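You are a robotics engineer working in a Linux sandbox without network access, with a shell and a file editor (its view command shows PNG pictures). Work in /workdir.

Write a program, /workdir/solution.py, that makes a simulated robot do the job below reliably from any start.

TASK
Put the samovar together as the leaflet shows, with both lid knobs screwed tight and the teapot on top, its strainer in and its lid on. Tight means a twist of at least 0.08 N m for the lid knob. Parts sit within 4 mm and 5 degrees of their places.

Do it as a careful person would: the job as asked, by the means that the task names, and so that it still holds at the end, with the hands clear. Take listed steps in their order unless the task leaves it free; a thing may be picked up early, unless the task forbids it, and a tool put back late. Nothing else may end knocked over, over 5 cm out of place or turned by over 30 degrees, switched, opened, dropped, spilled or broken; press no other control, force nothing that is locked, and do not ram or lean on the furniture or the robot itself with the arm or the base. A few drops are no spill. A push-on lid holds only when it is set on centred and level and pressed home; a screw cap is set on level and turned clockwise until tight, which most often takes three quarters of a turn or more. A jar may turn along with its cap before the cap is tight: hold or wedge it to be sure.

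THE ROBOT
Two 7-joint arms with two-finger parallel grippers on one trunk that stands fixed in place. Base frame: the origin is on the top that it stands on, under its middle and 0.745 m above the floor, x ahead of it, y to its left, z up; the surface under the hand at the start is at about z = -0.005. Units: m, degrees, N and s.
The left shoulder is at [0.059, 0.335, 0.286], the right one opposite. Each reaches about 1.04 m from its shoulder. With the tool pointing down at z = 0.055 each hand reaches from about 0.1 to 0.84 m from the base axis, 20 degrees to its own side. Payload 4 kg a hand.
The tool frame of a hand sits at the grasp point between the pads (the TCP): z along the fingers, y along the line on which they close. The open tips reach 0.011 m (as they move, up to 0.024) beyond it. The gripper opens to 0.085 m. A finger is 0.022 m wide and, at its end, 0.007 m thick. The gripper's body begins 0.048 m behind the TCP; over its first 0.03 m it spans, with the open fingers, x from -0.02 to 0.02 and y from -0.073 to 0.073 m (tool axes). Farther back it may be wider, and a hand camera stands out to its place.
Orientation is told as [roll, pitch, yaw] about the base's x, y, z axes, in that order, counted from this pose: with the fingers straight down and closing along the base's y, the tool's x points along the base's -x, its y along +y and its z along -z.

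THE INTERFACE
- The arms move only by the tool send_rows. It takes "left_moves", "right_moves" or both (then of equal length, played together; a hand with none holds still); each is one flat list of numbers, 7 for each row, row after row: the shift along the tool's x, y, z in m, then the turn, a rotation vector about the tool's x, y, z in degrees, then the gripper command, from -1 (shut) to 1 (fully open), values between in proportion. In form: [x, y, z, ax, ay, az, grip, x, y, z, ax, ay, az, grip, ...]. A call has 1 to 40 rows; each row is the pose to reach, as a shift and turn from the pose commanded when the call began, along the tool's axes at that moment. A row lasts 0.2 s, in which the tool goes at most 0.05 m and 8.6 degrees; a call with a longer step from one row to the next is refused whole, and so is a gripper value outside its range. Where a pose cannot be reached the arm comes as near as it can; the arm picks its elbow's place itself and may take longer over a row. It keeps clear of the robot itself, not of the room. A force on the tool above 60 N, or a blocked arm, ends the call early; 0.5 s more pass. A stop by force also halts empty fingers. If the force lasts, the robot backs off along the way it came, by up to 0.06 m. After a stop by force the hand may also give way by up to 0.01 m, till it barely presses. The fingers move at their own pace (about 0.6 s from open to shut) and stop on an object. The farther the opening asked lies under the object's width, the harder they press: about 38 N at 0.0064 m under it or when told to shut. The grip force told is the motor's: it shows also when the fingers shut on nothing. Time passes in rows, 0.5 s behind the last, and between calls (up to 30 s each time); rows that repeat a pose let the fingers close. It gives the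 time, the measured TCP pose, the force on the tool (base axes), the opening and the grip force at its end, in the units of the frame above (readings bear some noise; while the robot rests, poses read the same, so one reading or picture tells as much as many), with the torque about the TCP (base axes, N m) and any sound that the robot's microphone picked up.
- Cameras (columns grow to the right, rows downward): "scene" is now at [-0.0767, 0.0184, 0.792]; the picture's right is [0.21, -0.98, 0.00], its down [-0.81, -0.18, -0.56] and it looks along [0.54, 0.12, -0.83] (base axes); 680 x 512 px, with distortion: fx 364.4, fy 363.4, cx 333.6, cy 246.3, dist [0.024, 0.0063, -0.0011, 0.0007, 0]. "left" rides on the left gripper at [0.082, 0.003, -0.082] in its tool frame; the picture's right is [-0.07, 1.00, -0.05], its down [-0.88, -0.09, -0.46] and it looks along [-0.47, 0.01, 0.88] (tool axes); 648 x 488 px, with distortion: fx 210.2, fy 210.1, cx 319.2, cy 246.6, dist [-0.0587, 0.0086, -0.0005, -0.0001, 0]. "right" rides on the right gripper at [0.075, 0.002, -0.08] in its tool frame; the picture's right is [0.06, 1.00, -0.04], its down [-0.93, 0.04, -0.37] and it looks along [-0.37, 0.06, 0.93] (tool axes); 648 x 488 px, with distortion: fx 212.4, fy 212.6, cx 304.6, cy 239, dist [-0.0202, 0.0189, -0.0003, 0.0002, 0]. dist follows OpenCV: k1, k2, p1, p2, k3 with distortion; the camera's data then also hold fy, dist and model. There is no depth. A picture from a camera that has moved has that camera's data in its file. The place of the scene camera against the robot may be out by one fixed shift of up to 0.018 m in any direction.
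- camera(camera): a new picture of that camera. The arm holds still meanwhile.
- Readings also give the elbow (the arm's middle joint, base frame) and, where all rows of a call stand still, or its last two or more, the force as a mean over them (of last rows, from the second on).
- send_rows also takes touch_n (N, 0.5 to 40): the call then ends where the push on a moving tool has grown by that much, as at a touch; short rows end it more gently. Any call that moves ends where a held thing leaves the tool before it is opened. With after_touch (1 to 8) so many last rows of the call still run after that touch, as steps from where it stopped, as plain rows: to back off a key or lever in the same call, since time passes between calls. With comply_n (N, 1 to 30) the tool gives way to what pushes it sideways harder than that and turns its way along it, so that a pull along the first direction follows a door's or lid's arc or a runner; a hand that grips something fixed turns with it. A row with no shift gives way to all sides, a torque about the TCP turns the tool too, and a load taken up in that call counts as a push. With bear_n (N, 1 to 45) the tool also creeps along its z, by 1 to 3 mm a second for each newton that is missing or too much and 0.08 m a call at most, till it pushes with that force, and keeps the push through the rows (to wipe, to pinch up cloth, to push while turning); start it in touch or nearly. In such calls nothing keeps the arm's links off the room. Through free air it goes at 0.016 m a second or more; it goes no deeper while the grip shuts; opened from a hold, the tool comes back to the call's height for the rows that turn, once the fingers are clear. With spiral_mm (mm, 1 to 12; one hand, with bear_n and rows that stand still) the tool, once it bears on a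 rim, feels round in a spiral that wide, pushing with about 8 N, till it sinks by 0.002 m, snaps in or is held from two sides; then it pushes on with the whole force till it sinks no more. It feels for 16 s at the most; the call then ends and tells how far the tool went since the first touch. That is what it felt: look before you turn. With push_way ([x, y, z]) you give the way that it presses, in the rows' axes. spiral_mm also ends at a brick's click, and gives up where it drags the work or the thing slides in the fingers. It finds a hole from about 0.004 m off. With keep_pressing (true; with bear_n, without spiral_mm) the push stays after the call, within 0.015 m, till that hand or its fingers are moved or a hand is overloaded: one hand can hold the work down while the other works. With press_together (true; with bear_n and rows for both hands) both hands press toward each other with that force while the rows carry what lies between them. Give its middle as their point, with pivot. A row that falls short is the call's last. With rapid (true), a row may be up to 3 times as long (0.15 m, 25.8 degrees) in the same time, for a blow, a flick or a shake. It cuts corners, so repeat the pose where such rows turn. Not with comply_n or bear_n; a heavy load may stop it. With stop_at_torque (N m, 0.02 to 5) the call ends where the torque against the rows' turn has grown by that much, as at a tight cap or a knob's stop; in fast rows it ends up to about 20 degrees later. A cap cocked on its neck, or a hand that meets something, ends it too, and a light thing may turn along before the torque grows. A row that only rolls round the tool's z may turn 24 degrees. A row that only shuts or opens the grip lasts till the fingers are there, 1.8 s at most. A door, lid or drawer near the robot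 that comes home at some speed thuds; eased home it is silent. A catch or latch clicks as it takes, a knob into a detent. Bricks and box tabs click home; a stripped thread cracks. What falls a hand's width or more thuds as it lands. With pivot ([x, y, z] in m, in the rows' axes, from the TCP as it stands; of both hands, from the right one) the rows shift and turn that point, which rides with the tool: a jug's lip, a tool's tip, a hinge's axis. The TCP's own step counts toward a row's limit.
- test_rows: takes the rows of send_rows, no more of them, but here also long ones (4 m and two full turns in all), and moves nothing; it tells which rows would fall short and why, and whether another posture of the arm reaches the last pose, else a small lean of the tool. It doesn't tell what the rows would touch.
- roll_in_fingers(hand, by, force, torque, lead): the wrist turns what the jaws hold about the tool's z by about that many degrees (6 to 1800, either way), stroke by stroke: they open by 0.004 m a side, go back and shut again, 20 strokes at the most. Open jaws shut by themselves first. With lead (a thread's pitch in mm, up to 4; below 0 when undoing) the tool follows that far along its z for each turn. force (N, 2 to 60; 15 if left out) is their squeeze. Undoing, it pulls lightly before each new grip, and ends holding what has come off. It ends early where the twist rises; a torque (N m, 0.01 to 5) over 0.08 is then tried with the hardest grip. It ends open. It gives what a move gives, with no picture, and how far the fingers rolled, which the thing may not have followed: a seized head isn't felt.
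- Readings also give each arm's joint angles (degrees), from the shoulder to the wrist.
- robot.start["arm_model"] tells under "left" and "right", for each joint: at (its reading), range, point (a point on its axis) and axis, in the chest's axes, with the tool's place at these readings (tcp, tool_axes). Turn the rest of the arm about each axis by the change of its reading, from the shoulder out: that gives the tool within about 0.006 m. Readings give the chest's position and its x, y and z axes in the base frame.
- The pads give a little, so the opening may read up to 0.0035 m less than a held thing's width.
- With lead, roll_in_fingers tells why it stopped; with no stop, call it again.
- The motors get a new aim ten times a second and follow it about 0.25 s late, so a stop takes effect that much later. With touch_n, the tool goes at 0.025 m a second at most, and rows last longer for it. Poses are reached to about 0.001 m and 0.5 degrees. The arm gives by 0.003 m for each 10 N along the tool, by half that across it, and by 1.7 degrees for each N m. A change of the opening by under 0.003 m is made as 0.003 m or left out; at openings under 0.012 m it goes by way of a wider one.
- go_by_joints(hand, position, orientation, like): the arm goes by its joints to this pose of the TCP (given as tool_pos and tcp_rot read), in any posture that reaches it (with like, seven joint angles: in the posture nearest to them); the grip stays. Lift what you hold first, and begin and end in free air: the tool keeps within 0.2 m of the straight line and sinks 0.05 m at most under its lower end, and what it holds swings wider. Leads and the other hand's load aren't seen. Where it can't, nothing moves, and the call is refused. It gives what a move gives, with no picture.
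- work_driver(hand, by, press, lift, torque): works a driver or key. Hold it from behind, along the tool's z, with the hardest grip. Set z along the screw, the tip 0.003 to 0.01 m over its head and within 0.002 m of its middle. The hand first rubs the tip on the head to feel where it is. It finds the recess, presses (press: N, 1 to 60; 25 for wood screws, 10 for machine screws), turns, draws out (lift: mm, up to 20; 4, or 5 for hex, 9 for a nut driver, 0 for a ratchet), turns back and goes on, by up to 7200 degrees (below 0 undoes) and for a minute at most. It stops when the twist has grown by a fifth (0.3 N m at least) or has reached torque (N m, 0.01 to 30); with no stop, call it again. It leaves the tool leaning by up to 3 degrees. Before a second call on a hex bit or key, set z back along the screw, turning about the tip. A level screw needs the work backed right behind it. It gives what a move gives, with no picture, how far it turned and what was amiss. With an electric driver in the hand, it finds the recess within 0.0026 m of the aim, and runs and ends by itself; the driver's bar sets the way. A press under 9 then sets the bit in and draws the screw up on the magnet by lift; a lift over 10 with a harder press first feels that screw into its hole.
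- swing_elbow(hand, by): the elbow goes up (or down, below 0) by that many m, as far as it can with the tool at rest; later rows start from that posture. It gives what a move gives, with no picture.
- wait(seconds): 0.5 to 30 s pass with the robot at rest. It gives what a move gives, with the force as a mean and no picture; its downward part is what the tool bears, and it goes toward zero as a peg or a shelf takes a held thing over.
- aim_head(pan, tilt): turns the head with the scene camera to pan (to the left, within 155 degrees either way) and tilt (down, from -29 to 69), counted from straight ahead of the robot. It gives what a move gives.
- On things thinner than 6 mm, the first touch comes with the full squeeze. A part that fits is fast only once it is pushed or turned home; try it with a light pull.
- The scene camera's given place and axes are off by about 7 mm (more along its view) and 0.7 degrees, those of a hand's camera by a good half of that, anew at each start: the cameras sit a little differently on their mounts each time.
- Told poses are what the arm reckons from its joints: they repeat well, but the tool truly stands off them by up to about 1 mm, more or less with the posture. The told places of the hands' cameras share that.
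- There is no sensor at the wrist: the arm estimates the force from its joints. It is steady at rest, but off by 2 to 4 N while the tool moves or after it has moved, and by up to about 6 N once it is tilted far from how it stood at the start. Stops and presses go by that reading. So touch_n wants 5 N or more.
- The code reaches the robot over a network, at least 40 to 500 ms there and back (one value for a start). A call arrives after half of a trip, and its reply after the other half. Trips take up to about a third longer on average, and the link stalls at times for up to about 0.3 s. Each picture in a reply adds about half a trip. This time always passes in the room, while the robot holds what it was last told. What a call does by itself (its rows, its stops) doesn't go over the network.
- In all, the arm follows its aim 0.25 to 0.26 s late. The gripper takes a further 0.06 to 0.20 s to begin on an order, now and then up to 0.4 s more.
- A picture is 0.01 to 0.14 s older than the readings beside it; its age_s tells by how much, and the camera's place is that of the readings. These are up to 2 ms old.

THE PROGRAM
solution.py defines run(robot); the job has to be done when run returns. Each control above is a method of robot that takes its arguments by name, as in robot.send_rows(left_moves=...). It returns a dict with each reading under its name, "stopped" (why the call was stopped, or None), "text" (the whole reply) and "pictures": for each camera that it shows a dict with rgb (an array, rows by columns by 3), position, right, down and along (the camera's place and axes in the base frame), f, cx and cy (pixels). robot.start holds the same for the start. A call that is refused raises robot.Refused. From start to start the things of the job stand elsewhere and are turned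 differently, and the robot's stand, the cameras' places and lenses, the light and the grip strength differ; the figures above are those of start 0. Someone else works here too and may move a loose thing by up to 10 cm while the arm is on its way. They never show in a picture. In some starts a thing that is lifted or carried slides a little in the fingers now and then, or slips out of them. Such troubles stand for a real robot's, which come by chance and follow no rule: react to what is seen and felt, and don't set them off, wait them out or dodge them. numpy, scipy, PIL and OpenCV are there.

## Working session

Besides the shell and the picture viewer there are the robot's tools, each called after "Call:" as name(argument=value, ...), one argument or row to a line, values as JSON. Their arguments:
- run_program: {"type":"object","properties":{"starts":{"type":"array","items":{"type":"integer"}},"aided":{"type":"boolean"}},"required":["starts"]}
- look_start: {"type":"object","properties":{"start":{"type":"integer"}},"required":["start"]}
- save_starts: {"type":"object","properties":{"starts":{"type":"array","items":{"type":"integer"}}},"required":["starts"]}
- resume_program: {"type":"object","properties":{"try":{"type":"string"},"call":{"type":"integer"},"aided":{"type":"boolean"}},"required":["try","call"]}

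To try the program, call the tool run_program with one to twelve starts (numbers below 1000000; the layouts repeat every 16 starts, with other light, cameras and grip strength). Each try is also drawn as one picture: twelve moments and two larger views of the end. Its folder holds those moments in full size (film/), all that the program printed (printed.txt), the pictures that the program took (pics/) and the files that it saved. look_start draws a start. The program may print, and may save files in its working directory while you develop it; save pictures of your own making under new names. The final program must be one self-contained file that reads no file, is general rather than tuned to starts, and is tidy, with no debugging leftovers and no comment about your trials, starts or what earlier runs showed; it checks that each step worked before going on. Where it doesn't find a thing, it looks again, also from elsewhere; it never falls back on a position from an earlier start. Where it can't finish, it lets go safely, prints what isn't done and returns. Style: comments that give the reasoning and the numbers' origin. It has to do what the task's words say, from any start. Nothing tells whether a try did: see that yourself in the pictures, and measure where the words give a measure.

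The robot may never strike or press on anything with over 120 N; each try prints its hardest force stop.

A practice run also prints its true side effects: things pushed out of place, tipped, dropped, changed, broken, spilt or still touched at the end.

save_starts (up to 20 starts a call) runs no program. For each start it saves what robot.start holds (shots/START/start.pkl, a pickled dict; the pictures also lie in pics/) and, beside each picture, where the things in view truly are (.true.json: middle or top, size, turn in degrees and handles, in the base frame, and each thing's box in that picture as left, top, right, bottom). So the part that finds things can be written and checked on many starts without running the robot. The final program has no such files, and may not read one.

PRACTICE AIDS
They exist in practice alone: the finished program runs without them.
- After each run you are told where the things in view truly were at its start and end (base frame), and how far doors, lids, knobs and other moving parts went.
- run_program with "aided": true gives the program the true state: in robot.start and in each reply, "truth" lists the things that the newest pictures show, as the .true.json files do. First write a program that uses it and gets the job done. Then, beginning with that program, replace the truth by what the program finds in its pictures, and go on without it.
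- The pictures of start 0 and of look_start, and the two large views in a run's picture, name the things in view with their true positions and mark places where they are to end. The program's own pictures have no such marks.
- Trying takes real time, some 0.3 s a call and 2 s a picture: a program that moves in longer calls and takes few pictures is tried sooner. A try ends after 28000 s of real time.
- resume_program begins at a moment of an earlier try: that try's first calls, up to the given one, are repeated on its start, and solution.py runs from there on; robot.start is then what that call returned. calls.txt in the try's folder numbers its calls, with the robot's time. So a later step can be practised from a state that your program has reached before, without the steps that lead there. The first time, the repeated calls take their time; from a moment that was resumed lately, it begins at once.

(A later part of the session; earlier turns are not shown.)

```bash
cd /workdir && sed -n 290,560p src/80_job.py; cat dev/harness.py
```

```text
        if not plan:
            part.views = []
            raise Trouble(f"no hand can take the {part.kind.name} where it lies")
        return plan, last

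    # ---- Handling ----

    def feel(self, arm, tool, step, force):
        """Moves straight to a pose, or to the first touch on the way. Tells whether it touched."""
        stopped = arm.play(between(arm.aim, tool, step), touch_n=force)
        if stopped and "force" not in stopped:
            raise Trouble(f"the {arm.name} arm stopped: {stopped}")
        return bool(stopped)

    def confirm(self, arm, thing):
        """Makes sure with one more picture that a thing is still where it was measured."""
        if not still_there(self.look(arm), thing, self.scene.others(thing)):
            raise Trouble(f"the {thing.kind.name} has shifted") if thing in self.built else thing.lost()

    def close_on(self, arm, thing, grasp):
        arm.grip(0)
        if abs(arm.opening - grasp.width) > 0.0035:
            raise Trouble(f"the fingers shut to {arm.opening * 1000:.0f} mm on the {thing.kind.name}")

    def pick(self, arm, thing, grasp, centred):
        """Takes hold of a thing. If it has to be `centred`, it is first pinched crosswise."""
        scene, tool, opening = self.scene, thing.pose @ grasp.pose, grasp.width + GAPE
        first = tool
        if centred:
            solids = Solids(scene.obstacles(thing)), Solids(scene.floor())
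            worths = {side: comfort(arm, tool[None] @ turn(z=side))[0]
                      + min(room(arm, tool @ turn(z=side * share), opening, *solids) for share in (0.3, 0.6, 1))
                      for side in (-90, 90)}
            if max(worths.values()) > -math.inf:
                first = tool @ turn(z=max(worths, key=worths.get))
        thing.views = []
        thing.tries.append((arm, tool))
        self.travel(arm, first @ shift(z=-BACK), opening)
        self.confirm(arm, thing)
        arm.width = opening - LOOSE
        if self.feel(arm, first, 0.005, 10):
            raise Trouble(f"the fingers met something on their way to the {thing.kind.name}")
        self.confirm(arm, thing)
        if first is not tool:
            self.close_on(arm, thing, grasp)
            arm.grip(grasp.width + LOOSE)
            arm.go(tool)
        self.close_on(arm, thing, grasp)
        # The pads centre and align the thing; in their own plane it stays where it was.
        x, _, z = carry(inverse(arm.pose), tool[:3, 3]) * [first is tool, 0, 1]
        arm.held, arm.hold, arm.width = thing, shift(x, 0, z) @ inverse(grasp.pose), arm.opening
        arm.source = self.way_out(arm), tool

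    def way_out(self, arm):
        """Where the held thing is free: straight above, or else back along the fingers, from under an overhang."""
        solids, points = self.obstacles(arm), arm.points()
        for back in (0, 0.03, 0.06, 0.09, 0.12):
            tool = shift(z=0.006 if back else LIFT) @ arm.aim @ shift(z=-back)
            if all(arm.gap(shift(z=up) @ tool, points, solids) > 0.005 for up in (0, 0.03, 0.06, 0.09)):
                return tool
        return shift(z=LIFT) @ arm.aim

    def bring(self, arm, tool):
        """Lifts the held thing and brings the tool to a pose."""
        arm.go(self.way_out(arm), 0.012)
        self.travel(arm, tool)

    def check_hold(self, arm):
        """Sees how the thing now sits in the fingers; it may have slid on the way."""
        view, thing = self.look(arm), arm.held
        shape, pads = thing.kind.shape, arm.pose @ shift(z=0.015)
        kept = fit([view], shape, arm.pose @ arm.hold, pads, PINCHED, (), 0.002)
        slid = fit([view], shape, fit([view], shape, kept, pads, SLID, (), 0.008), pads, SLID, (), 0.003)
        pose = max(kept, slid, key=lambda pose: likeness([view], shape, pose) + 0.12 * (pose is kept))
        if abs(arm.opening - arm.width) > 0.0035 or likeness([view], shape, pose) < 0.3:
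            raise Trouble(f"the {thing.kind.name} does not sit in the fingers as it should")
        arm.hold = inverse(arm.pose) @ pose
        return view

    def lower(self, arm, goal, height):
        """Lowers the held thing from a height to its goal, by touch. Gives how far short of it it stopped."""
        tool = goal @ inverse(arm.hold)
        arm.go(shift(z=height) @ tool, 0.003)
        tool = shift(*(arm.aim - arm.pose)[:2, 3]) @ tool  # friction keeps the arm up to 1 mm off its aim
        arm.go(shift(z=height - 0.001) @ tool)
        self.feel(arm, shift(z=-0.0015) @ tool, 0.002, 6)
        return (arm.pose @ arm.hold)[2, 3] - goal[2, 3]

    def let_go(self, arm):
        """Opens the fingers and draws them back."""
        if arm.held:
            arm.held.pose, arm.held = arm.pose @ arm.hold, None
        width, arm.width = arm.width, None
        arm.grip(width + LOOSE)
        arm.go(arm.aim @ shift(z=-BACK), 0.012)

    def set_down(self, arm, goal):
        """Sets the held thing down on the board."""
        self.bring(arm, shift(z=2 * SLIDE) @ goal @ inverse(arm.hold))
        self.check_hold(arm)
        if self.lower(arm, goal, SLIDE) > SLIDE:
            raise Trouble(f"the {arm.held.kind.name} met something over the board")
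        self.let_go(arm)

    def seat(self, arm, goal):
        """Sets the held part on the samovar. Where it stops on a rim, it is lifted and tried a little aside."""
        scene, part = self.scene, arm.held
        depth = self.seats[part].depth
        if part.kind is KNOB:
            goal, depth = shift(z=THREAD) @ goal, depth - THREAD
        self.bring(arm, shift(z=depth + 2 * SLIDE) @ goal @ inverse(arm.hold))
        view = self.check_hold(arm)
        if not self.built and not still_there(view, scene.body, [Thing(part.kind, arm.pose @ arm.hold)]):
            raise Trouble("the body has shifted")  # while it is bare, it is a loose thing like the others
        asides = [*circle(0.0009, 0, 6), *circle(0.0017, 0, 12)] if part.kind is KNOB else circle(0.0015, 0, 5)
        for aside in [np.zeros(3), *asides]:
            if self.lower(arm, shift(*aside) @ goal, depth + SLIDE) < 0.004 * self.leeway(part):
                self.built.append(part)
                return
        raise Trouble(f"the {part.kind.name} does not go down to its seat")

    def run_down(self, arm):
        """Runs the knob between the fingers down to half a turn short of tight, and ends open.

        These strokes keep to one axis. The wrist's own wander by a few mm, and would drag the loose lid along.
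        """
        angle, left = arm.posture(arm.aim)[6], 360 * THREAD / PITCH - 180
        middle = arm.aim @ turn(z=-angle)  # with the last joint at 0

        def stroke(begin, end, lead):
            angles = np.linspace(begin, end, math.ceil(abs(end - begin) / 8.4) + 1)
            return [middle @ shift(z=lead * (a - begin) / 360) @ turn(z=a) for a in angles]

        while left > 30:
            by = np.clip(STROKE - angle, 0, left)
            # Turning back, the joint's own friction shows as up to 0.3 N m.
            left = 0 if arm.play(stroke(angle, angle + by, PITCH), stop_at_torque=0.42) else left - by
            middle = middle @ shift(z=PITCH * by / 360)
            arm.grip(arm.width + LOOSE)
            angle = -STROKE if left > 30 else -80
            arm.play(stroke(heading((inverse(middle) @ arm.aim)[:, 0]), angle, 0))
            if left > 30:
                arm.grip(arm.width - 0.003)

    def screw(self, arm):
        """Screws the knob between the fingers tight.

        The wrist is asked for twice the task's 0.08 N m, since the arm only estimates it.
        """
        knob, arm.held = arm.held, None
        knob.pose = self.due(knob)
        self.run_down(arm)
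        if not any("twist" in (arm.command("roll_in_fingers", by=720, force=20, torque=0.16, lead=PITCH * 1000)["stopped"] or "")
                   for _ in range(2)):
            raise Trouble("the knob did not come tight")
        self.tight.add(knob)
        # The twist turns the loose lid a degree or two. A pinch along its rim draws the knob back in line.
        arm.grip(arm.width + LOOSE)
        lid = self.due(self.scene.lid)
        place = carry(lid, self.seats[knob].place)
        tools = [arm.aim @ turn(z=wrap(heading(arm.aim[:, 0]) - heading(lid[:, 0]) + flip)) for flip in (0, 180)]
        tool = min(tools, key=lambda tool: abs(arm.posture(tool)[6]) + angle_apart(arm.aim, tool))
        arm.go(moved_to(tool, (*place[:2], tool[2, 3])))
        arm.grip(arm.width - 0.002)

    # ---- The steps ----

    def advance(self, part):
        """Makes a part's next move toward its place."""
        body = self.scene.body
        if body.pose is None:
            self.seek(body)
            for other in self.built:
                other.pose, other.views = self.due(other), []
        if part.pose is None:
            self.seek(part)
        if part in self.built and not part.views:
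            return self.inspect(self.busy or self.handiest(part.middle), part)
        (_, arm, grasp, goal), last = self.prepare(part)
        self.pick(arm, part, grasp, last and part.kind is KNOB)
        if not last:
            return self.set_down(arm, goal)
        self.studied = None
        self.goes[part] += 1
        if part not in self.built:
            self.seat(arm, goal)
        elif part.kind is not KNOB:  # it is only a little off, and is set right without leaving its seat
            self.lower(arm, self.due(part), 0.003)
        if part.kind is KNOB:
            self.screw(arm)
        self.let_go(arm)
        for knob in self.tight if part.kind is LID else ():
            knob.pose = self.due(knob)

    def recover(self):
        """After a trouble: gets the hand empty and clear, and notes what has to be looked at again."""
        arm, self.studied = self.busy, None
        self.built = [part for part in self.built if part.pose is not None]
        self.tight &= set(self.built)
        if arm is None or arm.width is None:
            return
        thing = arm.held
        if thing:
            arm.grip(0)
            if arm.opening < 0.002:
                arm.held = arm.width = None
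                return self.note_fall(thing, arm.pose @ arm.hold)
            # It is still held, but maybe not as it was: it goes back where it came from, by touch.
            self.bring(arm, arm.source[0])
            self.feel(arm, arm.source[1], 0.003, 7)
        self.let_go(arm)

    def note_fall(self, thing, pose):
        """A thing has slipped out. From over its seat it may have fallen into it, and it may have hit others."""
        thing.pose = pose
        if math.dist(pose[:2, 3], self.scene.body.pose[:2, 3]) < 0.2:
            for part in self.built:
                part.views = []
        if math.dist(pose[:2, 3], self.due(thing)[:2, 3]) < 0.025:
            thing.pose = moved_to(levelled(pose), self.due(thing)[:3, 3])
            self.built += [thing] * (thing not in self.built)
        else:
            thing.lost()

    def undone(self):
        return [part for part in self.seats if not self.sits(part)]

    def assemble(self):
        """Works on the first part that does not sit, until all do or one has used up its moves."""
        self.get_bearings()
        moves = collections.Counter()
        while self.undone():
            part = self.undone()[0]
            moves[part] += 1
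            if moves[part] > 16:
                raise Trouble(f"the {part.kind.name} could not be put in its place")
            if not attempt(self.advance, part) and not any(attempt(self.recover) for _ in range(3)):
                raise Trouble("the hand could not be got free")


def attempt(step, *arguments):
    """Tells whether a step went through without trouble."""
    try:
        step(*arguments)
    except Trouble as trouble:
        print(f"Trouble: {trouble}.")
        return False
    return True


def run(robot):
    job = Job(robot)
    attempt(job.assemble)
    if job.busy and attempt(job.recover):
        attempt(job.park, job.busy)
    undone = ", ".join(part.kind.name for part in job.undone()) if job.seats else "all steps"
    print(f"Not done: {undone}." if undone else "The samovar is put together.")

# ---- development harness (not part of the final program) ----
import pickle, time, base64, zlib, traceback
np.set_printoptions(precision=4, suppress=True, linewidth=200)
_LOG=open('log.txt','w'); _CALLS=open('replies.pkl','wb'); _S=dict(n=0,t=0.0,truth={},job=None,depth=0,pics=0)
NAMES={'body':'samovar body','lid':'samovar lid','teapot':'dotted teapot','crown':'samovar crown','strainer':'tea strainer','leaflet':'samovar leaflet'}
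def log(*a): print(f"{_S['n']:4d} {_S['t']:6.1f}"+' '*_S['depth'],*a,file=_LOG,flush=True)
_print=print
def print(*a,**k):
    _print(*a,**k)
    if 'file' not in k: log('PRINT',*a)
def _true_pose(t):
    p=shift(*t['centre'])@turn(z=t['yaw'])@turn(y=-t['tilt'])@shift(z=-t['size'][2]/2)
    return p@shift(y={'samovar body':0.0355,'samovar leaflet':-0.0965}.get(t['name'],0))
def err(kind,P):
    ts=_S['truth'].get(NAMES.get(kind.name,kind.name))
    if P is None: return 'None'
    if not ts: return f'{carry(P,kind.middle)} tilt {tilt_of(P):.1f}'
    mid=lambda t:carry(_true_pose(t),kind.middle)
    t=min(ts,key=lambda t:np.linalg.norm(mid(t)-carry(P,kind.middle)))
    return f"err{((carry(P,kind.middle)-mid(t))*1000).round(1)} tilt {tilt_of(P):.1f}/{t['tilt']}"+(f" yaw {wrap(heading(P[:,0])-t['yaw'],kind.period):.1f}" if kind.period else '')
class Logged:
    def __init__(s,robot):
        s.r=robot; s.Refused=robot.Refused; s.start=robot.start; s.note('start',{},robot.start)
    def note(s,name,kw,r):
        slim={k:v for k,v in r.items() if k!='pictures'}
        slim['pictures']={c:{**p,'rgb':cv2.imencode('.png',np.asarray(p['rgb'],np.uint8),[cv2.IMWRITE_PNG_COMPRESSION,1])[1]} for c,p in (r.get('pictures') or {}).items()}
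        pickle.dump((_S['n'],name,kw,slim),_CALLS); _CALLS.flush(); _S['t']=r.get('t',_S['t'])
        seen={}
        for t in r.get('truth') or []: seen.setdefault(t['name'],[]).append(t)
        if name=='camera': _S['truth'].update(seen)
        if r.get('stopped') or r.get('heard'): log('!',name,(r.get('stopped') or '')[:150],r.get('heard') or '',r.get('fingers rolled',''))
    def __getattr__(s,name):
        def call(**kw):
            _S['n']+=1; r=getattr(s.r,name)(**kw); s.note(name,kw,r); return r
        return call
def _state(j):
    ix=lambda t:j.scene.things.index(t)
    return dict(n=_S['n'],mounts=j.mounts,board=j.scene.board,tints=j.scene.tints,poses=[t.pose for t in j.scene.things],built=[ix(t) for t in j.built],tight=[ix(t) for t in getattr(j,'tight',[])],
                busy=j.busy and j.busy.name,arms=[(a.aim,a.asked,a.held and ix(a.held),a.hold,a.width) for a in j.arms])
def _restore(j,st):
    j.mounts=st['mounts']; sc=Scene(st['board'],[],j.fixtures()); sc.tints=st['tints']; j.scene=sc; j.seats=seats_of(sc)
    for t,p in zip(sc.things,st['poses']): t.pose=p
    j.built=[sc.things[i] for i in st['built']]; j.tight={sc.things[i] for i in st['tight']};
    for t in j.built[:-1]: t.views=[collections.namedtuple('V','camera')('old')]
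    j.busy=next((a for a in j.arms if a.name==st['busy']),None)
    for a,(aim,asked,held,hold,width) in zip(j.arms,st['arms']): a.aim,a.asked,a.held,a.hold,a.width=aim,asked,held and sc.things[held],hold,width
    _S['n']=st['n']
def _word(x):
    if isinstance(x,Arm): return x.name
    if isinstance(x,Thing): return x.kind.name
    if isinstance(x,Grasp): return f'grasp(w{x.width} tilt {lean_of(x.pose):.0f})'
    if isinstance(x,Plan): return f'plan({x.worth:.0f} {x.arm.name} {_word(x.grasp)} to {x.goal[:3,3].round(3)} tilt {tilt_of(x.goal):.0f})'
    if isinstance(x,(tuple,list)): return ' '.join(map(_word,x))
    if isinstance(x,(float,np.floating)): return f'{x:.4f}'
    return str(x) if isinstance(x,(bool,int,str,np.bool_)) else ''
_lk=likeness
def likeness(*a,**k):
    _S['like']=_lk(*a,**k); return _S['like']
def _trace(name,after=None):
    f=getattr(Job,name,None)
    if f is None: return
    def g(j,*a,**k):
        if name =='advance': pickle.dump(_state(j),open(f"state{_S['n']:04d}.pkl",'wb')); log('==',name,_word(a))
        t0=time.process_time(); _S['like']=-1; pre=a[0].hold if name=='check_hold' else None
        try: r=f(j,*a,**k)
        except Trouble as e: log(name,_word(a),'TROUBLE',e,'like %.2f'%_S['like']); raise
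        if name not in('advance',): log(name,_word(a),'->',_word(r),after(j,*a,**({'pre':pre} if pre is not None else {})) if after else '',f'[{time.process_time()-t0:.0f}s]'*(time.process_time()-t0>3))
        return r
    setattr(Job,name,g)
_q=lambda a:f'q{(a.joints*a.signs).round().astype(int)} F{np.array(a.reply[a.name+"_force"])}'
_trace('advance'); _trace('prepare'); _trace('recover'); _trace('note_fall',lambda j,t,p:f'at {p[:3,3]}'); _trace('seek',lambda j,t:err(t.kind,t.pose)+' like %.2f'%_S['like'])
_trace('get_bearings',lambda j:''.join(f'\n      {t.kind.name} {err(t.kind,t.pose)}' for t in j.scene.things))
_trace('study',lambda j,a,t:err(t.kind,t.pose)+' like %.2f'%_lk(t.views,t.kind.shape,t.pose,j.scene.others(t)))
_trace('level',lambda j,t,v:err(t.kind,t.pose)+' like %.2f'%_S['like'])
def _offs(j): return ' '.join('%s:%.1f/%.1f'%(t.kind.name[:3],1000*math.hypot(*o[:2,3]),heading(o[:,0])) for t in j.built for o in [inverse(j.due(t))@t.pose])
_trace('study_seat',lambda j,a,p:'base '+err(j.seats[p].base.kind,j.seats[p].base.pose))
_trace('inspect',lambda j,a,p:_offs(j))
_pa=Scene.pin_askew
def _pin(s,t,v,*a):
    r=_pa(s,t,v,*a); log('pin_askew',t.kind.name,r,err(t.kind,t.pose),'like %.2f'%_lk(v,t.kind.shape,t.pose,s.others(t))); return r
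Scene.pin_askew=_pin
_st=still_there
def still_there(v,t,o):
    r=_st(v,t,o); P=fit([v],t.kind.shape,t.pose,shift(*t.middle),SEATED,o); log('still_there',t.kind.name,r,'%.1f mm like %.2f'%(1000*distance(P,t.pose),_lk([v],t.kind.shape,P,o))); return r
_trace('close_on',lambda j,a,t,g:f'{a.opening} '+_q(a))
_trace('check_hold',lambda j,a,pre:err(a.held.kind,a.pose@a.hold)+' like %.2f'%_S['like']+f' moved {((carry(a.hold,a.held.kind.middle)-carry(pre,a.held.kind.middle))*1000).round(1)} {turn_of(a.hold@inverse(pre)).round(1)}')
_trace('lower',lambda j,a,g,h:f'off {((a.pose@a.hold-g)[:2,3]*1000).round(1)} '+_q(a))
_trace('screw',lambda j,a,*r:_q(a)+f' z {a.pose[2,3]:.4f}')
_pick=Job.pick
def _p(j,a,*r): _pick(j,a,*r); j.look(a); log('REF',a.name,a.held.kind.name,a.hold.round(5).tolist().__repr__().replace(' ',''))
Job.pick=_p
_trace('run_down',lambda j,a:_q(a))
_run=run
def run(robot):
    t0=time.time(); robot=Logged(robot)
    if RESUME:
        Job.get_bearings=lambda j:_restore(j,pickle.loads(zlib.decompress(base64.b64decode(RESUME))))
    try: _run(robot)
    except Exception: log(traceback.format_exc()); _print(traceback.format_exc()[-600:])
    log('END real %.0f s, cpu %.0f s'%(time.time()-t0,time.process_time()))
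```

```bash
cd /workdir && for f in dev/dry.py dev/fake.py dev/mc.py dev/lab.py dev/ed.py dev/build.py; do echo "#### $f"; cat $f; done; ls runs | tail -15
```

```text
#### dev/dry.py
"""Planning alone, on a kinematic robot with perfect sight: dry.py START..."""
exec(open('/workdir/dev/lab.py').read())
from fake import Fake
import traceback
def dry(n,change=None,only=None):
    F=Fake(n); j=Job(F); out=[]
    F.roll_in_fingers=lambda **k:{**F.r,'stopped':'twist','fingers rolled':1000}
    F.swing_elbow=F.go_by_joints=lambda **k:F.r
    F.hook=lambda h,r:r.__setitem__(h+'_elbow',j.arms[h=='right'].links(tool_of(r,h))[1])
    B,tints,P=load(f'/workdir/data/scene{n}.pkl')
    for a in j.arms: j.park(a)
    j.look=lambda arm=None:types.SimpleNamespace(camera=arm and arm.name)
    if not only: out.append(f'{len(j.survey(B))}v')
    sc=j.scene=Scene(B,[],j.fixtures()); j.seats=seats_of(sc)
    for t,p in zip(sc.things,P): t.pose=p
    sc.pin_down=sc.pin_askew=lambda *a:True; globals()['still_there']=lambda *a:True
    j.refit=j.level=j.check_hold=lambda *a:None
    globals()['fit']=lambda v,s,p,*a:p
    def close_on(a,t,g): a.grip(g.width)
    j.close_on=close_on; lower=j.lower; j.lower=lambda a,g,h:lower(a,shift(z=0.0015)@g,h)
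    pick=j.pick
    def logged(a,t,g,c): out.append(f'{t.kind.name[:3]+t.kind.name[-1]}:{a.name[0]}{lean_of(t.pose@g.pose):.0f}/{lean_of(g.pose):.0f}'+'w'*(g.cost>5)); pick(a,t,g,c)
    j.pick=logged; t0=time.time()
    for k,part in enumerate(j.seats):
        try:
            if only and k not in only: raise StopIteration
            if change: change(j,part)
            for _ in range(6):
                if not j.sits(part): j.advance(part)
            if not j.sits(part): raise Trouble('loops')
        except StopIteration: pass
        except Trouble as e: out.append(f'<{e}>'); [setattr(a,'held',None) for a in j.arms]
        if part not in j.built: part.pose=j.due(part); j.built.append(part)
    return f'{F.r["t"]:.0f}s cpu{time.time()-t0:.0f} '+' '.join(out)
if __name__=='__main__':
    for n in map(int,sys.argv[1:]): print(n,dry(n),flush=True)
#### dev/fake.py
import pickle,sys,json,numpy as np
sys.path.insert(0,'/workdir'); sys.path.insert(0,'/workdir/dev')
from scipy.spatial.transform import Rotation as Rot
import base
class Fake:
    class Refused(Exception): pass
    def __init__(s,n):
        s.start=pickle.load(open(f'/workdir/shots/{n}/start.pkl','rb')); s.r=dict(s.start)
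        import tools
        s.start['truth']=s.r['truth']=[t for v in tools.truth(n).values() for t in v]
    def send_rows(s,left_moves=None,right_moves=None,**kw):
        h='left' if left_moves else 'right'; rows=np.reshape(left_moves or right_moves,(-1,7))
        p=np.array(s.r[h+'_tool_pos']); R=base.rpy2R(s.r[h+'_tcp_rot'])
        prev=np.zeros(7)
        for r in rows:
            assert np.linalg.norm(r[:3]-prev[:3])<0.05
            prev=r
        s.r=dict(s.r); p=p+R@r[:3]; R=R@Rot.from_rotvec(r[3:6],degrees=True).as_matrix()
        s.r[h+'_tool_pos']=list(p.round(4).tolist()); s.r[h+'_tcp_rot']=base.R2rpy(R).round(2).tolist(); s.r[h+'_gripper_width']=float((r[6]+1)*0.0425)
        q=base.posture(h,p,R)
        if q is not None: s.r[h+'_joint angles']=list(q)
        if hasattr(s,'hook'): s.hook(h,s.r)
        s.r['t']+=0.2*len(rows)+0.7
        return s.r
    def camera(s,camera): return s.r
#### dev/mc.py
"""mc.py PARTINDEX MODE SEED N: a part lies anywhere (MODE near: beside the body) in any rest."""
import sys; A=sys.argv[1:]; sys.argv=sys.argv[:1]
exec(open('/workdir/dev/dry.py').read())
k,mode,seed,N=int(A[0]),A[1],int(A[2]),int(A[3])
for i in range(seed,seed+N):
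    rng=np.random.default_rng(i); n=int(rng.integers(16)); note=[]
    def change(j,part):
        sc=j.scene; kind=part.kind; S=Solids(sc.obstacles(part))
        while True:
            rest=kind.rests[-1 if kind is TEAPOT_LID else min(len(kind.rests)-1,int(rng.choice([1,1,1,1,2,3])))]
            if mode=='near': p=carry(sc.body.pose@turn(z=rng.uniform(0,360)),[rng.uniform(0.07,0.15),0,0])
            else: p=carry(sc.board,[rng.uniform(-0.42,0.42),rng.uniform(-0.19,0.22),0])
            p=sc.spots(p,(0,0),0.01)[0]; P=shift(*p)@turn(z=rng.uniform(0,360))@rest
            if p[2]<0.05 and S.gap(carry(P,kind.skin))>0.001: break
        part.pose=P; note.append(f'{carry(inverse(sc.body.pose),p)[:2].round(3)} {p[:2].round(2)} t{tilt_of(P):.0f} h{heading((inverse(sc.body.pose)@P)[:,2]):.0f}')
    r=dry(n,change,[k]); print(i,n,*note,r,flush=True)
#### dev/lab.py
"""Offline bench: loads the sources as one module."""
import glob,sys,pickle,time,types,os
sys.path.insert(0,'/workdir/dev')
for _f in sorted(glob.glob('/workdir/src/*.py')): exec(compile(open(_f).read(),_f,'exec'))
from tools import sheet,truth,load
np.set_printoptions(precision=4,suppress=True,linewidth=170)
def tool_of(r,n):
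    p=shift(*r[n+'_tool_pos']); p[:3,:3]=Rotation.from_euler('xyz',r[n+'_tcp_rot'],degrees=True).as_matrix(); return p@FINGERS_DOWN
def view_of(f,mounts=None):
    c=load(f); n=c.get('cam')
    if n is None:
        n=min(('left','right'),key=lambda h:np.linalg.norm(np.array(c['read'][h+'_tool_pos'])-c['position']))
    m=(mounts or {}).get(n,np.eye(4))
    v=View(n,c,m) if n=='scene' else View(n,c,m,tool_of(c['read'],n),c['read'][n+'_gripper_width'])
    v.truth=c.get('truth'); v.file=f; v.read=c.get('read'); return v
def survey_of(n,mounts=None): return [view_of(f,mounts) for f in sorted(glob.glob(f'/workdir/data/s{n}/v*.pkl'))]
def true_pose(t):
    p=shift(*t['centre'])@turn(z=t['yaw'])@turn(y=-t['tilt'])@shift(z=-t['size'][2]/2)
    if t['name']=='samovar body': p=p@shift(y=0.0355)
    return p
def cal(n): return load(f'/workdir/data/cal{n}.pkl')
def crop(v,centre,size,px=400,marks=(),gamma=0.75,upright=True):
    """A virtual camera from the same eye, aimed at centre."""
    z=unit(centre-v.eye); x=unit(np.cross(z,UP)) if abs(z[2])<0.97 and upright else unit(np.cross(v.pose[:3,1],z)); y=np.cross(z,x)
    t=(np.arange(px)-px/2+.5)*size/px; P=centre+t[None,:,None]*x+t[:,None,None]*y
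    im=cv2.remap(v.rgb,v.project(P).astype(np.float32),None,cv2.INTER_CUBIC)
    im=np.ascontiguousarray((255*(im.clip(0,255)/255.)**gamma).astype(np.uint8)[:,:,::-1]); d=np.linalg.norm(centre-v.eye)
    for pts,col in marks:
        q=pts-v.eye; q=q/(q@z)[:,None]*d
        for a,b in zip(q@x/size*px+px/2-.5,q@y/size*px+px/2-.5): cv2.circle(im,(int(a*16),int(b*16)),14,col,-1,cv2.LINE_AA,4)
    return im
def truths(V):
    T={(t['name'],tuple(t['centre'])):t for v in V for t in v.truth or []}; d={}
    for k in sorted(T): d.setdefault(k[0],[]).append(T[k])
    return d
NAMES={'body':'samovar body','lid':'samovar lid','teapot':'dotted teapot','crown':'samovar crown','strainer':'tea strainer','leaflet':'samovar leaflet'}
def error(kind,P,T):
    ts=T[NAMES.get(kind.name,kind.name)]; off=shift(y=-0.0965*(kind.name=='leaflet'))
    mid=lambda t:carry(true_pose(t)@off,kind.middle)
    t=min(ts,key=lambda t:np.linalg.norm(mid(t)-carry(P,kind.middle)))
    return (carry(P,kind.middle)-mid(t))*1000,tilt_of(P)-t['tilt'],wrap(heading(P[:,0])-t['yaw'],kind.period) if kind.period else 0
from track import replies
def run_views(d,want=None):
    """call number -> View, for a try's folder"""
    st=load(sorted(glob.glob(d+'/state*.pkl'))[0]); out={}; last=None
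    for n,name,kw,r in replies(d):
        if 'left_tool_pos' in r: last=r
        if name=='camera' and (want is None or n in want):
            c=kw['camera']; p=dict(r['pictures'][c]); p['rgb']=cv2.imdecode(p['rgb'],1)
            v=View(c,p,st['mounts'][c]) if c=='scene' else View(c,p,st['mounts'][c],tool_of(last,c),last[c+'_gripper_width'])
            v.truth=r.get('truth'); out[n]=v
    return out
KINDS={k.name:k for k in (BODY,LID,CROWN,TEAPOT,STRAINER,TEAPOT_LID,TAP,KNOB,BLOCK,LEAFLET)}
#### dev/ed.py
class Ed:
    def __init__(s,p): s.p='/workdir/'+p; s.s=open(s.p).read()
    def rep(s,a,b):
        assert s.s.count(a)==1,(s.s.count(a),a); s.s=s.s.replace(a,b); open(s.p,'w').write(s.s)
    def span(s,a,b,new):
        i=s.s.index(a); j=s.s.index(b,i) if b else len(s.s); s.s=s.s[:i]+new+s.s[j:]; open(s.p,'w').write(s.s)
#### dev/build.py
"""build.py [final | STATEFILE]"""
import glob,sys,base64,zlib
src='\n\n\n'.join(open(f).read().strip('\n') for f in sorted(glob.glob('/workdir/src/*.py')))+'\n'
arg=sys.argv[1] if len(sys.argv)>1 else None
if arg!='final':
    src+='\nRESUME=%r\n'%(base64.b64encode(zlib.compress(open(arg,'rb').read())) if arg else None)+open('/workdir/dev/harness.py').read()
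open('/workdir/solution.py','w').write(src); print(len(src.splitlines()),'lines')
021_start107
021_start108
021_start98
022_start208
022_start210
022_start211
022_start212
022_start213
022_start214
022_start215
022_start217
022_start218
022_start221
022_start222
022_start223
```

```bash
cd /workdir && for d in runs/022_*; do echo "== $d"; grep -A1 "pin_askew" $d/log.txt | grep -v "^--" | sed -E 's/^ *[0-9]+ +[0-9.]+ //' | paste - - | cut -c1-190; done | head -120
```

```text
== runs/022_start208
pin_askew tap handle True err[0.6 1.  2.4] tilt 0.8/0 yaw -1.3 like 0.63	level tap handle   -> True err[0.7 1.  1.2] tilt 0.0/0 yaw -1.9 like 0.61 
pin_askew lid True err[ 0.6 -0.2 -0. ] tilt 0.0/0 yaw -0.7 like 0.61	level lid   -> True err[ 0.6 -0.2  0.3] tilt 0.0/0 yaw -0.7 like 0.61 
pin_askew lid knob True err[ 0.2 -0.1 -0.1] tilt 3.6/0 like 0.82	level lid knob   -> True err[0.1 0.  0.2] tilt 0.0/0 like 0.78 
pin_askew lid knob True err[0.7 0.5 1. ] tilt 3.7/0 like 0.80	level lid knob   -> True err[0.4 0.6 0.3] tilt 0.0/0 like 0.79 
pin_askew crown True err[0.5 0.7 0.2] tilt 2.1/0 like 0.77	level crown   -> True err[0.1 0.5 0.3] tilt 0.0/0 like 0.76 
pin_askew teapot True err[ 0.2 -0.5  1.3] tilt 0.2/0 yaw -0.3 like 0.58	level teapot   -> True err[ 0.2 -0.7  0.3] tilt 0.0/0 yaw -0.3 like 0.57 
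pin_askew strainer True err[ 0.6 -0.5  0.5] tilt 2.7/0 like 0.68	level strainer   -> True err[0.2 0.1 0.8] tilt 0.0/0 like 0.68 
pin_askew teapot lid True err[0.6 0.  1.4] tilt 0.7/0 like 0.73	level teapot lid   -> True err[ 0.4 -0.1  0.3] tilt 0.0/0 like 0.73 
== runs/022_start210
pin_askew tap handle True err[-0.   0.2  1.3] tilt 3.6/0 yaw -1.6 like 0.73	level tap handle   -> True err[ 0.5 -0.5  0.2] tilt 0.0/0 yaw -0.9 like 0.73 
pin_askew lid True err[ 0.8  0.4 -0.9] tilt 0.3/0 yaw 0.7 like 0.62	level lid   -> True err[ 0.9  0.3 -0.8] tilt 0.0/0 yaw 0.7 like 0.63 
pin_askew lid knob True err[-0.3 -0.  -0.2] tilt 0.6/0 like 0.67	level lid knob   -> True err[-0.3 -0.1 -0.8] tilt 0.0/0 like 0.68 
pin_askew lid knob True err[ 0.1 -0.4 -0.1] tilt 0.3/0 like 0.78	level lid knob   -> True err[-0.  -0.4 -0.7] tilt 0.0/0 like 0.78 
pin_askew crown True err[-0.5  0.1 -1.4] tilt 1.6/0 like 0.75	level crown   -> True err[-0.6 -0.1 -0.8] tilt 0.0/0 like 0.74 
pin_askew teapot True err[ 0.6 -0.1  0.2] tilt 0.2/0 yaw 0.4 like 0.56	level teapot   -> True err[ 0.4 -0.2 -0.7] tilt 0.0/0 yaw 0.3 like 0.55 
pin_askew strainer True err[-0.1 -0.6 -0.2] tilt 0.3/0 like 0.74	level strainer   -> True err[-0.1 -0.7 -0.3] tilt 0.0/0 like 0.74 
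== runs/022_start211
pin_askew tap handle True err[ 0.3 -1.   1.5] tilt 1.6/0 yaw -0.5 like 0.67	level tap handle   -> True err[ 0.3 -0.8  1.2] tilt 0.0/0 yaw -0.5 like 0.66 
pin_askew lid True err[0.3 0.6 0.4] tilt 0.3/0 yaw 0.7 like 0.59	level lid   -> True err[0.4 0.6 0.2] tilt 0.0/0 yaw 0.7 like 0.59 
pin_askew lid knob True err[ 0.6 -0.5 -0.4] tilt 1.2/0 like 0.81	level lid knob   -> True err[ 0.5 -0.4 -0.8] tilt 0.0/0 like 0.82 
pin_askew lid knob True err[-0.1 -0.3 -0. ] tilt 0.6/0 like 0.69	level lid knob   -> True err[-0.1 -0.1 -0.8] tilt 0.0/0 like 0.67 
pin_askew crown True err[-0.1  0.4 -0.7] tilt 1.1/0 like 0.79	level crown   -> True err[0.1 0.6 0.1] tilt 0.0/0 like 0.78 
pin_askew teapot True err[ 1.2 -0.6  0.8] tilt 0.0/0 yaw 0.1 like 0.58	level teapot   -> True err[ 1.1 -0.6  0.2] tilt 0.0/0 yaw 0.2 like 0.58 
pin_askew strainer True err[ 2.3 -1.3 -0. ] tilt 6.8/0 like 0.72	inspect left strainer TROUBLE the strainer hangs askew like 0.72
pin_askew strainer True err[ 2.7 -0.8 -0.3] tilt 7.0/0 like 0.74	level strainer   -> True err[ 0.5 -0.3 -0.3] tilt 0.0/0 like 0.76 
pin_askew teapot lid True err[-0.2 -0.4  0.7] tilt 0.7/0 like 0.62	level teapot lid   -> True err[-0.6 -0.7 -0.8] tilt 0.0/0 like 0.62 
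== runs/022_start212
pin_askew tap handle True err[-0.  -0.2  1.7] tilt 0.7/0 yaw -0.1 like 0.78	level tap handle   -> True err[ 0.  -0.2  1. ] tilt 0.0/0 yaw -0.0 like 0.78 
pin_askew lid True err[0.8 0.4 0.3] tilt 0.1/0 yaw 0.4 like 0.66	level lid   -> True err[0.8 0.3 0. ] tilt 0.0/0 yaw 0.4 like 0.66 
pin_askew lid knob True err[-0.3 -0.5  0.3] tilt 0.9/0 like 0.77	level lid knob   -> True err[-0.5 -0.5 -0.9] tilt 0.0/0 like 0.84 
pin_askew lid knob False err[ 57.7 -15.5  -0.5] tilt 90.1/90 like -0.00	study left lid knob TROUBLE the lid knob is not where it was like 0.16
== runs/022_start213
pin_askew tap handle True err[-1.5 -1.4 -5.4] tilt 1.1/0 yaw 0.6 like 0.61	inspect left tap handle TROUBLE the tap handle hangs askew like 0.61
pin_askew tap handle True err[0.2 0.4 1.9] tilt 0.9/0 yaw 0.4 like 0.76	study right tap handle ->  err[0.2 0.4 1.9] tilt 0.9/0 yaw 0.4 like 0.76 
pin_askew tap handle True err[-0.2  1.   2.3] tilt 2.1/0 yaw -1.2 like 0.64	level tap handle   -> True err[-0.4  1.4  0.7] tilt 0.0/0 yaw -1.6 like 0.60 
pin_askew lid True err[0.7 0.7 0.6] tilt 0.3/0 yaw -1.0 like 0.65	level lid   -> True err[ 0.6  0.9 -0.3] tilt 0.0/0 yaw -0.9 like 0.66 
pin_askew tap handle True err[-0.4  1.1  1.7] tilt 1.7/0 yaw -1.6 like 0.63	level tap handle   -> True err[-0.4  1.4  0.7] tilt 0.0/0 yaw -1.6 like 0.60 
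pin_askew lid True err[0.5 0.8 0.3] tilt 0.2/0 yaw -0.4 like 0.62	level lid   -> True err[ 0.5  0.7 -0.3] tilt 0.0/0 yaw -0.5 like 0.62 
== runs/022_start214
pin_askew tap handle True err[ 0.1 -1.2  0.3] tilt 1.7/0 yaw -0.6 like 0.67	level tap handle   -> True err[ 0.  -0.8  0.4] tilt 0.0/0 yaw -0.6 like 0.67 
pin_askew lid True err[-0.3  0.1 -0.7] tilt 0.3/0 yaw -0.1 like 0.64	level lid   -> True err[-0.3  0.2 -0.6] tilt 0.0/0 yaw -0.0 like 0.64 
pin_askew lid knob True err[ 0.3 -0.3 -0.5] tilt 1.7/0 like 0.52	level lid knob   -> True err[ 0.3 -0.4 -0.6] tilt 0.0/0 like 0.53 
pin_askew lid knob False err[23.1 64.4 -1.1] tilt 0.2/0 like -0.02	study left lid knob TROUBLE the lid knob is not where it was like 0.13
pin_askew lid knob True err[ 2.  -0.8 -0.3] tilt 13.6/0 like 0.54	inspect left lid knob TROUBLE the lid knob hangs askew like 0.54
pin_askew lid knob False err[-81.7  -7.9  35. ] tilt 0.0/65 like -0.05	inspect left lid knob TROUBLE the lid knob is not where it was like 0.30
pin_askew lid knob False err[ 10.9   8.  -11.8] tilt 0.1/66 like 0.04	study left lid knob TROUBLE the lid knob is not where it was like 0.38
pin_askew lid knob False err[  0.9  -2.2 -14.5] tilt 0.4/65 like -0.06	study left lid knob TROUBLE the lid knob is not where it was like 0.31
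pin_askew lid knob False err[220.6  -8.7 -29.4] tilt 80.1/65 like 0.22	study left lid knob TROUBLE the lid knob is not where it was like 0.12
== runs/022_start215
== runs/022_start217
pin_askew tap handle True err[-0.9  1.3  1.6] tilt 4.3/0 yaw -1.2 like 0.71	level tap handle   -> True err[-0.7  0.6  0.8] tilt 0.0/0 yaw -0.4 like 0.71 
pin_askew lid True err[-0.3  0.4 -0.8] tilt 0.2/0 yaw -0.1 like 0.62	level lid   -> True err[-0.3  0.4 -0.2] tilt 0.0/0 yaw -0.1 like 0.62 
pin_askew lid knob True err[-0.5  0.4 -0.3] tilt 1.1/0 like 0.76	level lid knob   -> True err[-0.5  0.4 -0.2] tilt 0.0/0 like 0.76 
pin_askew lid True err[ 0.1  0.2 -0.7] tilt 0.5/0 yaw -1.9 like 0.74	level lid   -> True err[ 0.1  0.3 -0.2] tilt 0.0/0 yaw -1.9 like 0.74 
pin_askew lid knob True err[ 0.1  0.7 -0.5] tilt 1.0/0 like 0.79	level lid knob   -> True err[ 0.2  0.7 -0.2] tilt 0.0/0 like 0.78 
pin_askew crown True err[ 0.1  0.  -0.7] tilt 1.1/0 like 0.78	level crown   -> True err[ 0.   0.1 -0.2] tilt 0.0/0 like 0.78 
pin_askew teapot False err[-66.9 -65.9   0.8] tilt 0.3/0 yaw -1.1 like 0.30	study right teapot TROUBLE the teapot is not where it was like 0.23
pin_askew teapot True err[ 0.2  0.2 -0.2] tilt 0.3/0 yaw 0.4 like 0.53	level teapot   -> True err[ 0.1  0.2 -0.2] tilt 0.0/0 yaw 0.4 like 0.53 
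pin_askew strainer True err[-0.6  0.6 -0.3] tilt 0.7/0 like 0.81	level strainer   -> True err[-0.6  0.6  0.3] tilt 0.0/0 like 0.80 
pin_askew teapot lid True err[-0.7 -0.1  0.2] tilt 0.6/0 like 0.71	level teapot lid   -> True err[-0.6 -0.2 -0.2] tilt 0.0/0 like 0.71 
== runs/022_start218
pin_askew tap handle True err[-1.2  0.2  0.9] tilt 1.4/0 yaw 0.4 like 0.65	level tap handle   -> True err[-0.8  0.4  1. ] tilt 0.0/0 yaw 0.1 like 0.67 
pin_askew lid True err[ 0.3  0.3 -0.7] tilt 0.3/0 yaw -0.2 like 0.57	level lid   -> True err[0.3 0.4 0. ] tilt 0.0/0 yaw -0.2 like 0.56 
pin_askew lid knob True err[ 0.1  0.6 -0.2] tilt 0.6/0 like 0.68	level lid knob   -> True err[0.1 0.7 0. ] tilt 0.0/0 like 0.69 
pin_askew lid knob True err[0.2 0.2 0.2] tilt 1.6/0 like 0.84	level lid knob   -> True err[0.1 0.2 0. ] tilt 0.0/0 like 0.84 
pin_askew crown True err[-0.3 -0.2 -0.7] tilt 1.5/0 like 0.75	level crown   -> True err[-0.6 -0.2  0. ] tilt 0.0/0 like 0.74 
pin_askew teapot True err[ 1.  -0.6  0.5] tilt 0.6/0 yaw -0.0 like 0.55	level teapot   -> True err[ 0.7 -0.6  0.1] tilt 0.0/0 yaw -0.2 like 0.54 
pin_askew strainer True err[-0.8  0.3 -0.4] tilt 0.6/0 like 0.73	level strainer   -> True err[-0.7  0.2 -0.4] tilt 0.0/0 like 0.73 
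pin_askew teapot lid True err[ 0.2 -0.4 -0.5] tilt 0.3/0 like 0.68	level teapot lid   -> True err[ 0.2 -0.5 -0.9] tilt 0.0/0 like 0.68 
== runs/022_start221
pin_askew tap handle True err[-0.6 -0.2  1.3] tilt 1.0/0 yaw 0.2 like 0.74	level tap handle   -> True err[-0.7 -0.   0.6] tilt 0.0/0 yaw 0.8 like 0.73 
pin_askew lid True err[-0.1  0.1 -0.5] tilt 0.3/0 yaw 0.7 like 0.63	level lid   -> True err[-0.1  0.  -0.4] tilt 0.0/0 yaw 0.5 like 0.63 
pin_askew lid knob True err[0.1 0.5 0. ] tilt 1.6/0 like 0.77	level lid knob   -> True err[-0.   0.5 -0.4] tilt 0.0/0 like 0.77 
pin_askew lid knob True err[-0.4  0.6  0.7] tilt 0.8/0 like 0.86	level lid knob   -> True err[-0.6  0.6 -0.4] tilt 0.0/0 like 0.85 
pin_askew crown True err[ 0.8  0.  -0.3] tilt 1.2/0 like 0.75	level crown   -> True err[ 0.5  0.1 -0.4] tilt 0.0/0 like 0.75 
pin_askew teapot True err[-0.2  0.3  0.8] tilt 0.2/0 yaw 0.3 like 0.56	level teapot   -> True err[-0.5  0.3 -0.4] tilt 0.0/0 yaw 0.3 like 0.54 
pin_askew strainer True err[0.1 0.4 0.3] tilt 0.8/0 like 0.78	level strainer   -> True err[-0.5  0.2 -0.9] tilt 0.0/0 like 0.79 
pin_askew teapot lid True err[0.  0.5 0.1] tilt 0.5/0 like 0.71	level teapot lid   -> True err[-0.4  0.8 -1.3] tilt 0.0/0 like 0.69 
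== runs/022_start222
pin_askew tap handle True err[-0.5  0.3  1. ] tilt 1.5/0 yaw -0.4 like 0.72	level tap handle   -> True err[-0.4  0.6  0.5] tilt 0.0/0 yaw -0.4 like 0.73 
pin_askew lid True err[-0.8  0.2 -0.4] tilt 0.5/0 yaw -0.6 like 0.63	level lid   -> True err[-0.9  0.3 -0.5] tilt 0.0/0 yaw -0.6 like 0.63 
pin_askew lid knob True err[-1.6  0.6 -1.2] tilt 1.3/0 like 0.73	level lid knob   -> True err[-1.6  0.7 -0.5] tilt 0.0/0 like 0.70 
pin_askew lid knob True err[ 0.1 -0.2  1. ] tilt 8.3/0 like 0.63	inspect left lid knob TROUBLE the lid knob hangs askew like 0.63
pin_askew lid knob False err[-77.6 -29.7 141.5] tilt 0.0/5 like -0.04	inspect left lid knob TROUBLE the lid knob is not where it was like 0.32
pin_askew tap handle True err[-0.1 -0.3  0. ] tilt 2.2/0 yaw -0.5 like 0.74	level tap handle   -> True err[-0.6 -0.2  0.5] tilt 0.0/0 yaw -0.4 like 0.75 
pin_askew tap handle True err[-1.   0.1  0.9] tilt 0.7/0 yaw 0.4 like 0.82	level tap handle   -> True err[-1.1 -0.1  0.5] tilt 0.0/0 yaw 0.3 like 0.81 
== runs/022_start223
pin_askew tap handle True err[-1.9  0.6 -1.1] tilt 3.5/0 yaw -1.6 like 0.71	level tap handle   -> True err[-0.8  0.   0.2] tilt 0.0/0 yaw -1.6 like 0.72 
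pin_askew lid True err[-0.5 -0.  -0.7] tilt 0.2/0 yaw -0.1 like 0.60	level lid   -> True err[-0.4 -0.1 -0.8] tilt 0.0/0 yaw -0.1 like 0.60 
pin_askew lid knob True err[-0.   0.4  0.8] tilt 1.0/0 like 0.68	level lid knob   -> True err[ 0.   0.5 -0.7] tilt 0.0/0 like 0.70 
pin_askew lid knob True err[ 0.4 -0.5 -0.4] tilt 1.4/0 like 0.82	level lid knob   -> True err[ 0.3 -0.5 -0.8] tilt 0.0/0 like 0.82 
pin_askew crown True err[ 0.8 -0.7 -0.6] tilt 2.0/0 like 0.73	level crown   -> True err[ 0.4 -0.7 -0.8] tilt 0.0/0 like 0.73 
pin_askew teapot True err[ 0.7 -0.6 -0. ] tilt 0.5/0 yaw -0.3 like 0.54	level teapot   -> True err[ 0.6 -0.8 -0.8] tilt 0.0/0 yaw -0.4 like 0.54 
pin_askew strainer True err[ 0.8 -0.2  1. ] tilt 0.3/0 like 0.69	level strainer   -> True err[ 0.6 -0.4 -0.2] tilt 0.0/0 like 0.69 
pin_askew teapot lid True err[-0.1  0.1  0.4] tilt 0.5/0 like 0.70	level teapot lid   -> True err[ 0.  -0.3 -0.7] tilt 0.0/0 like 0.71 
```

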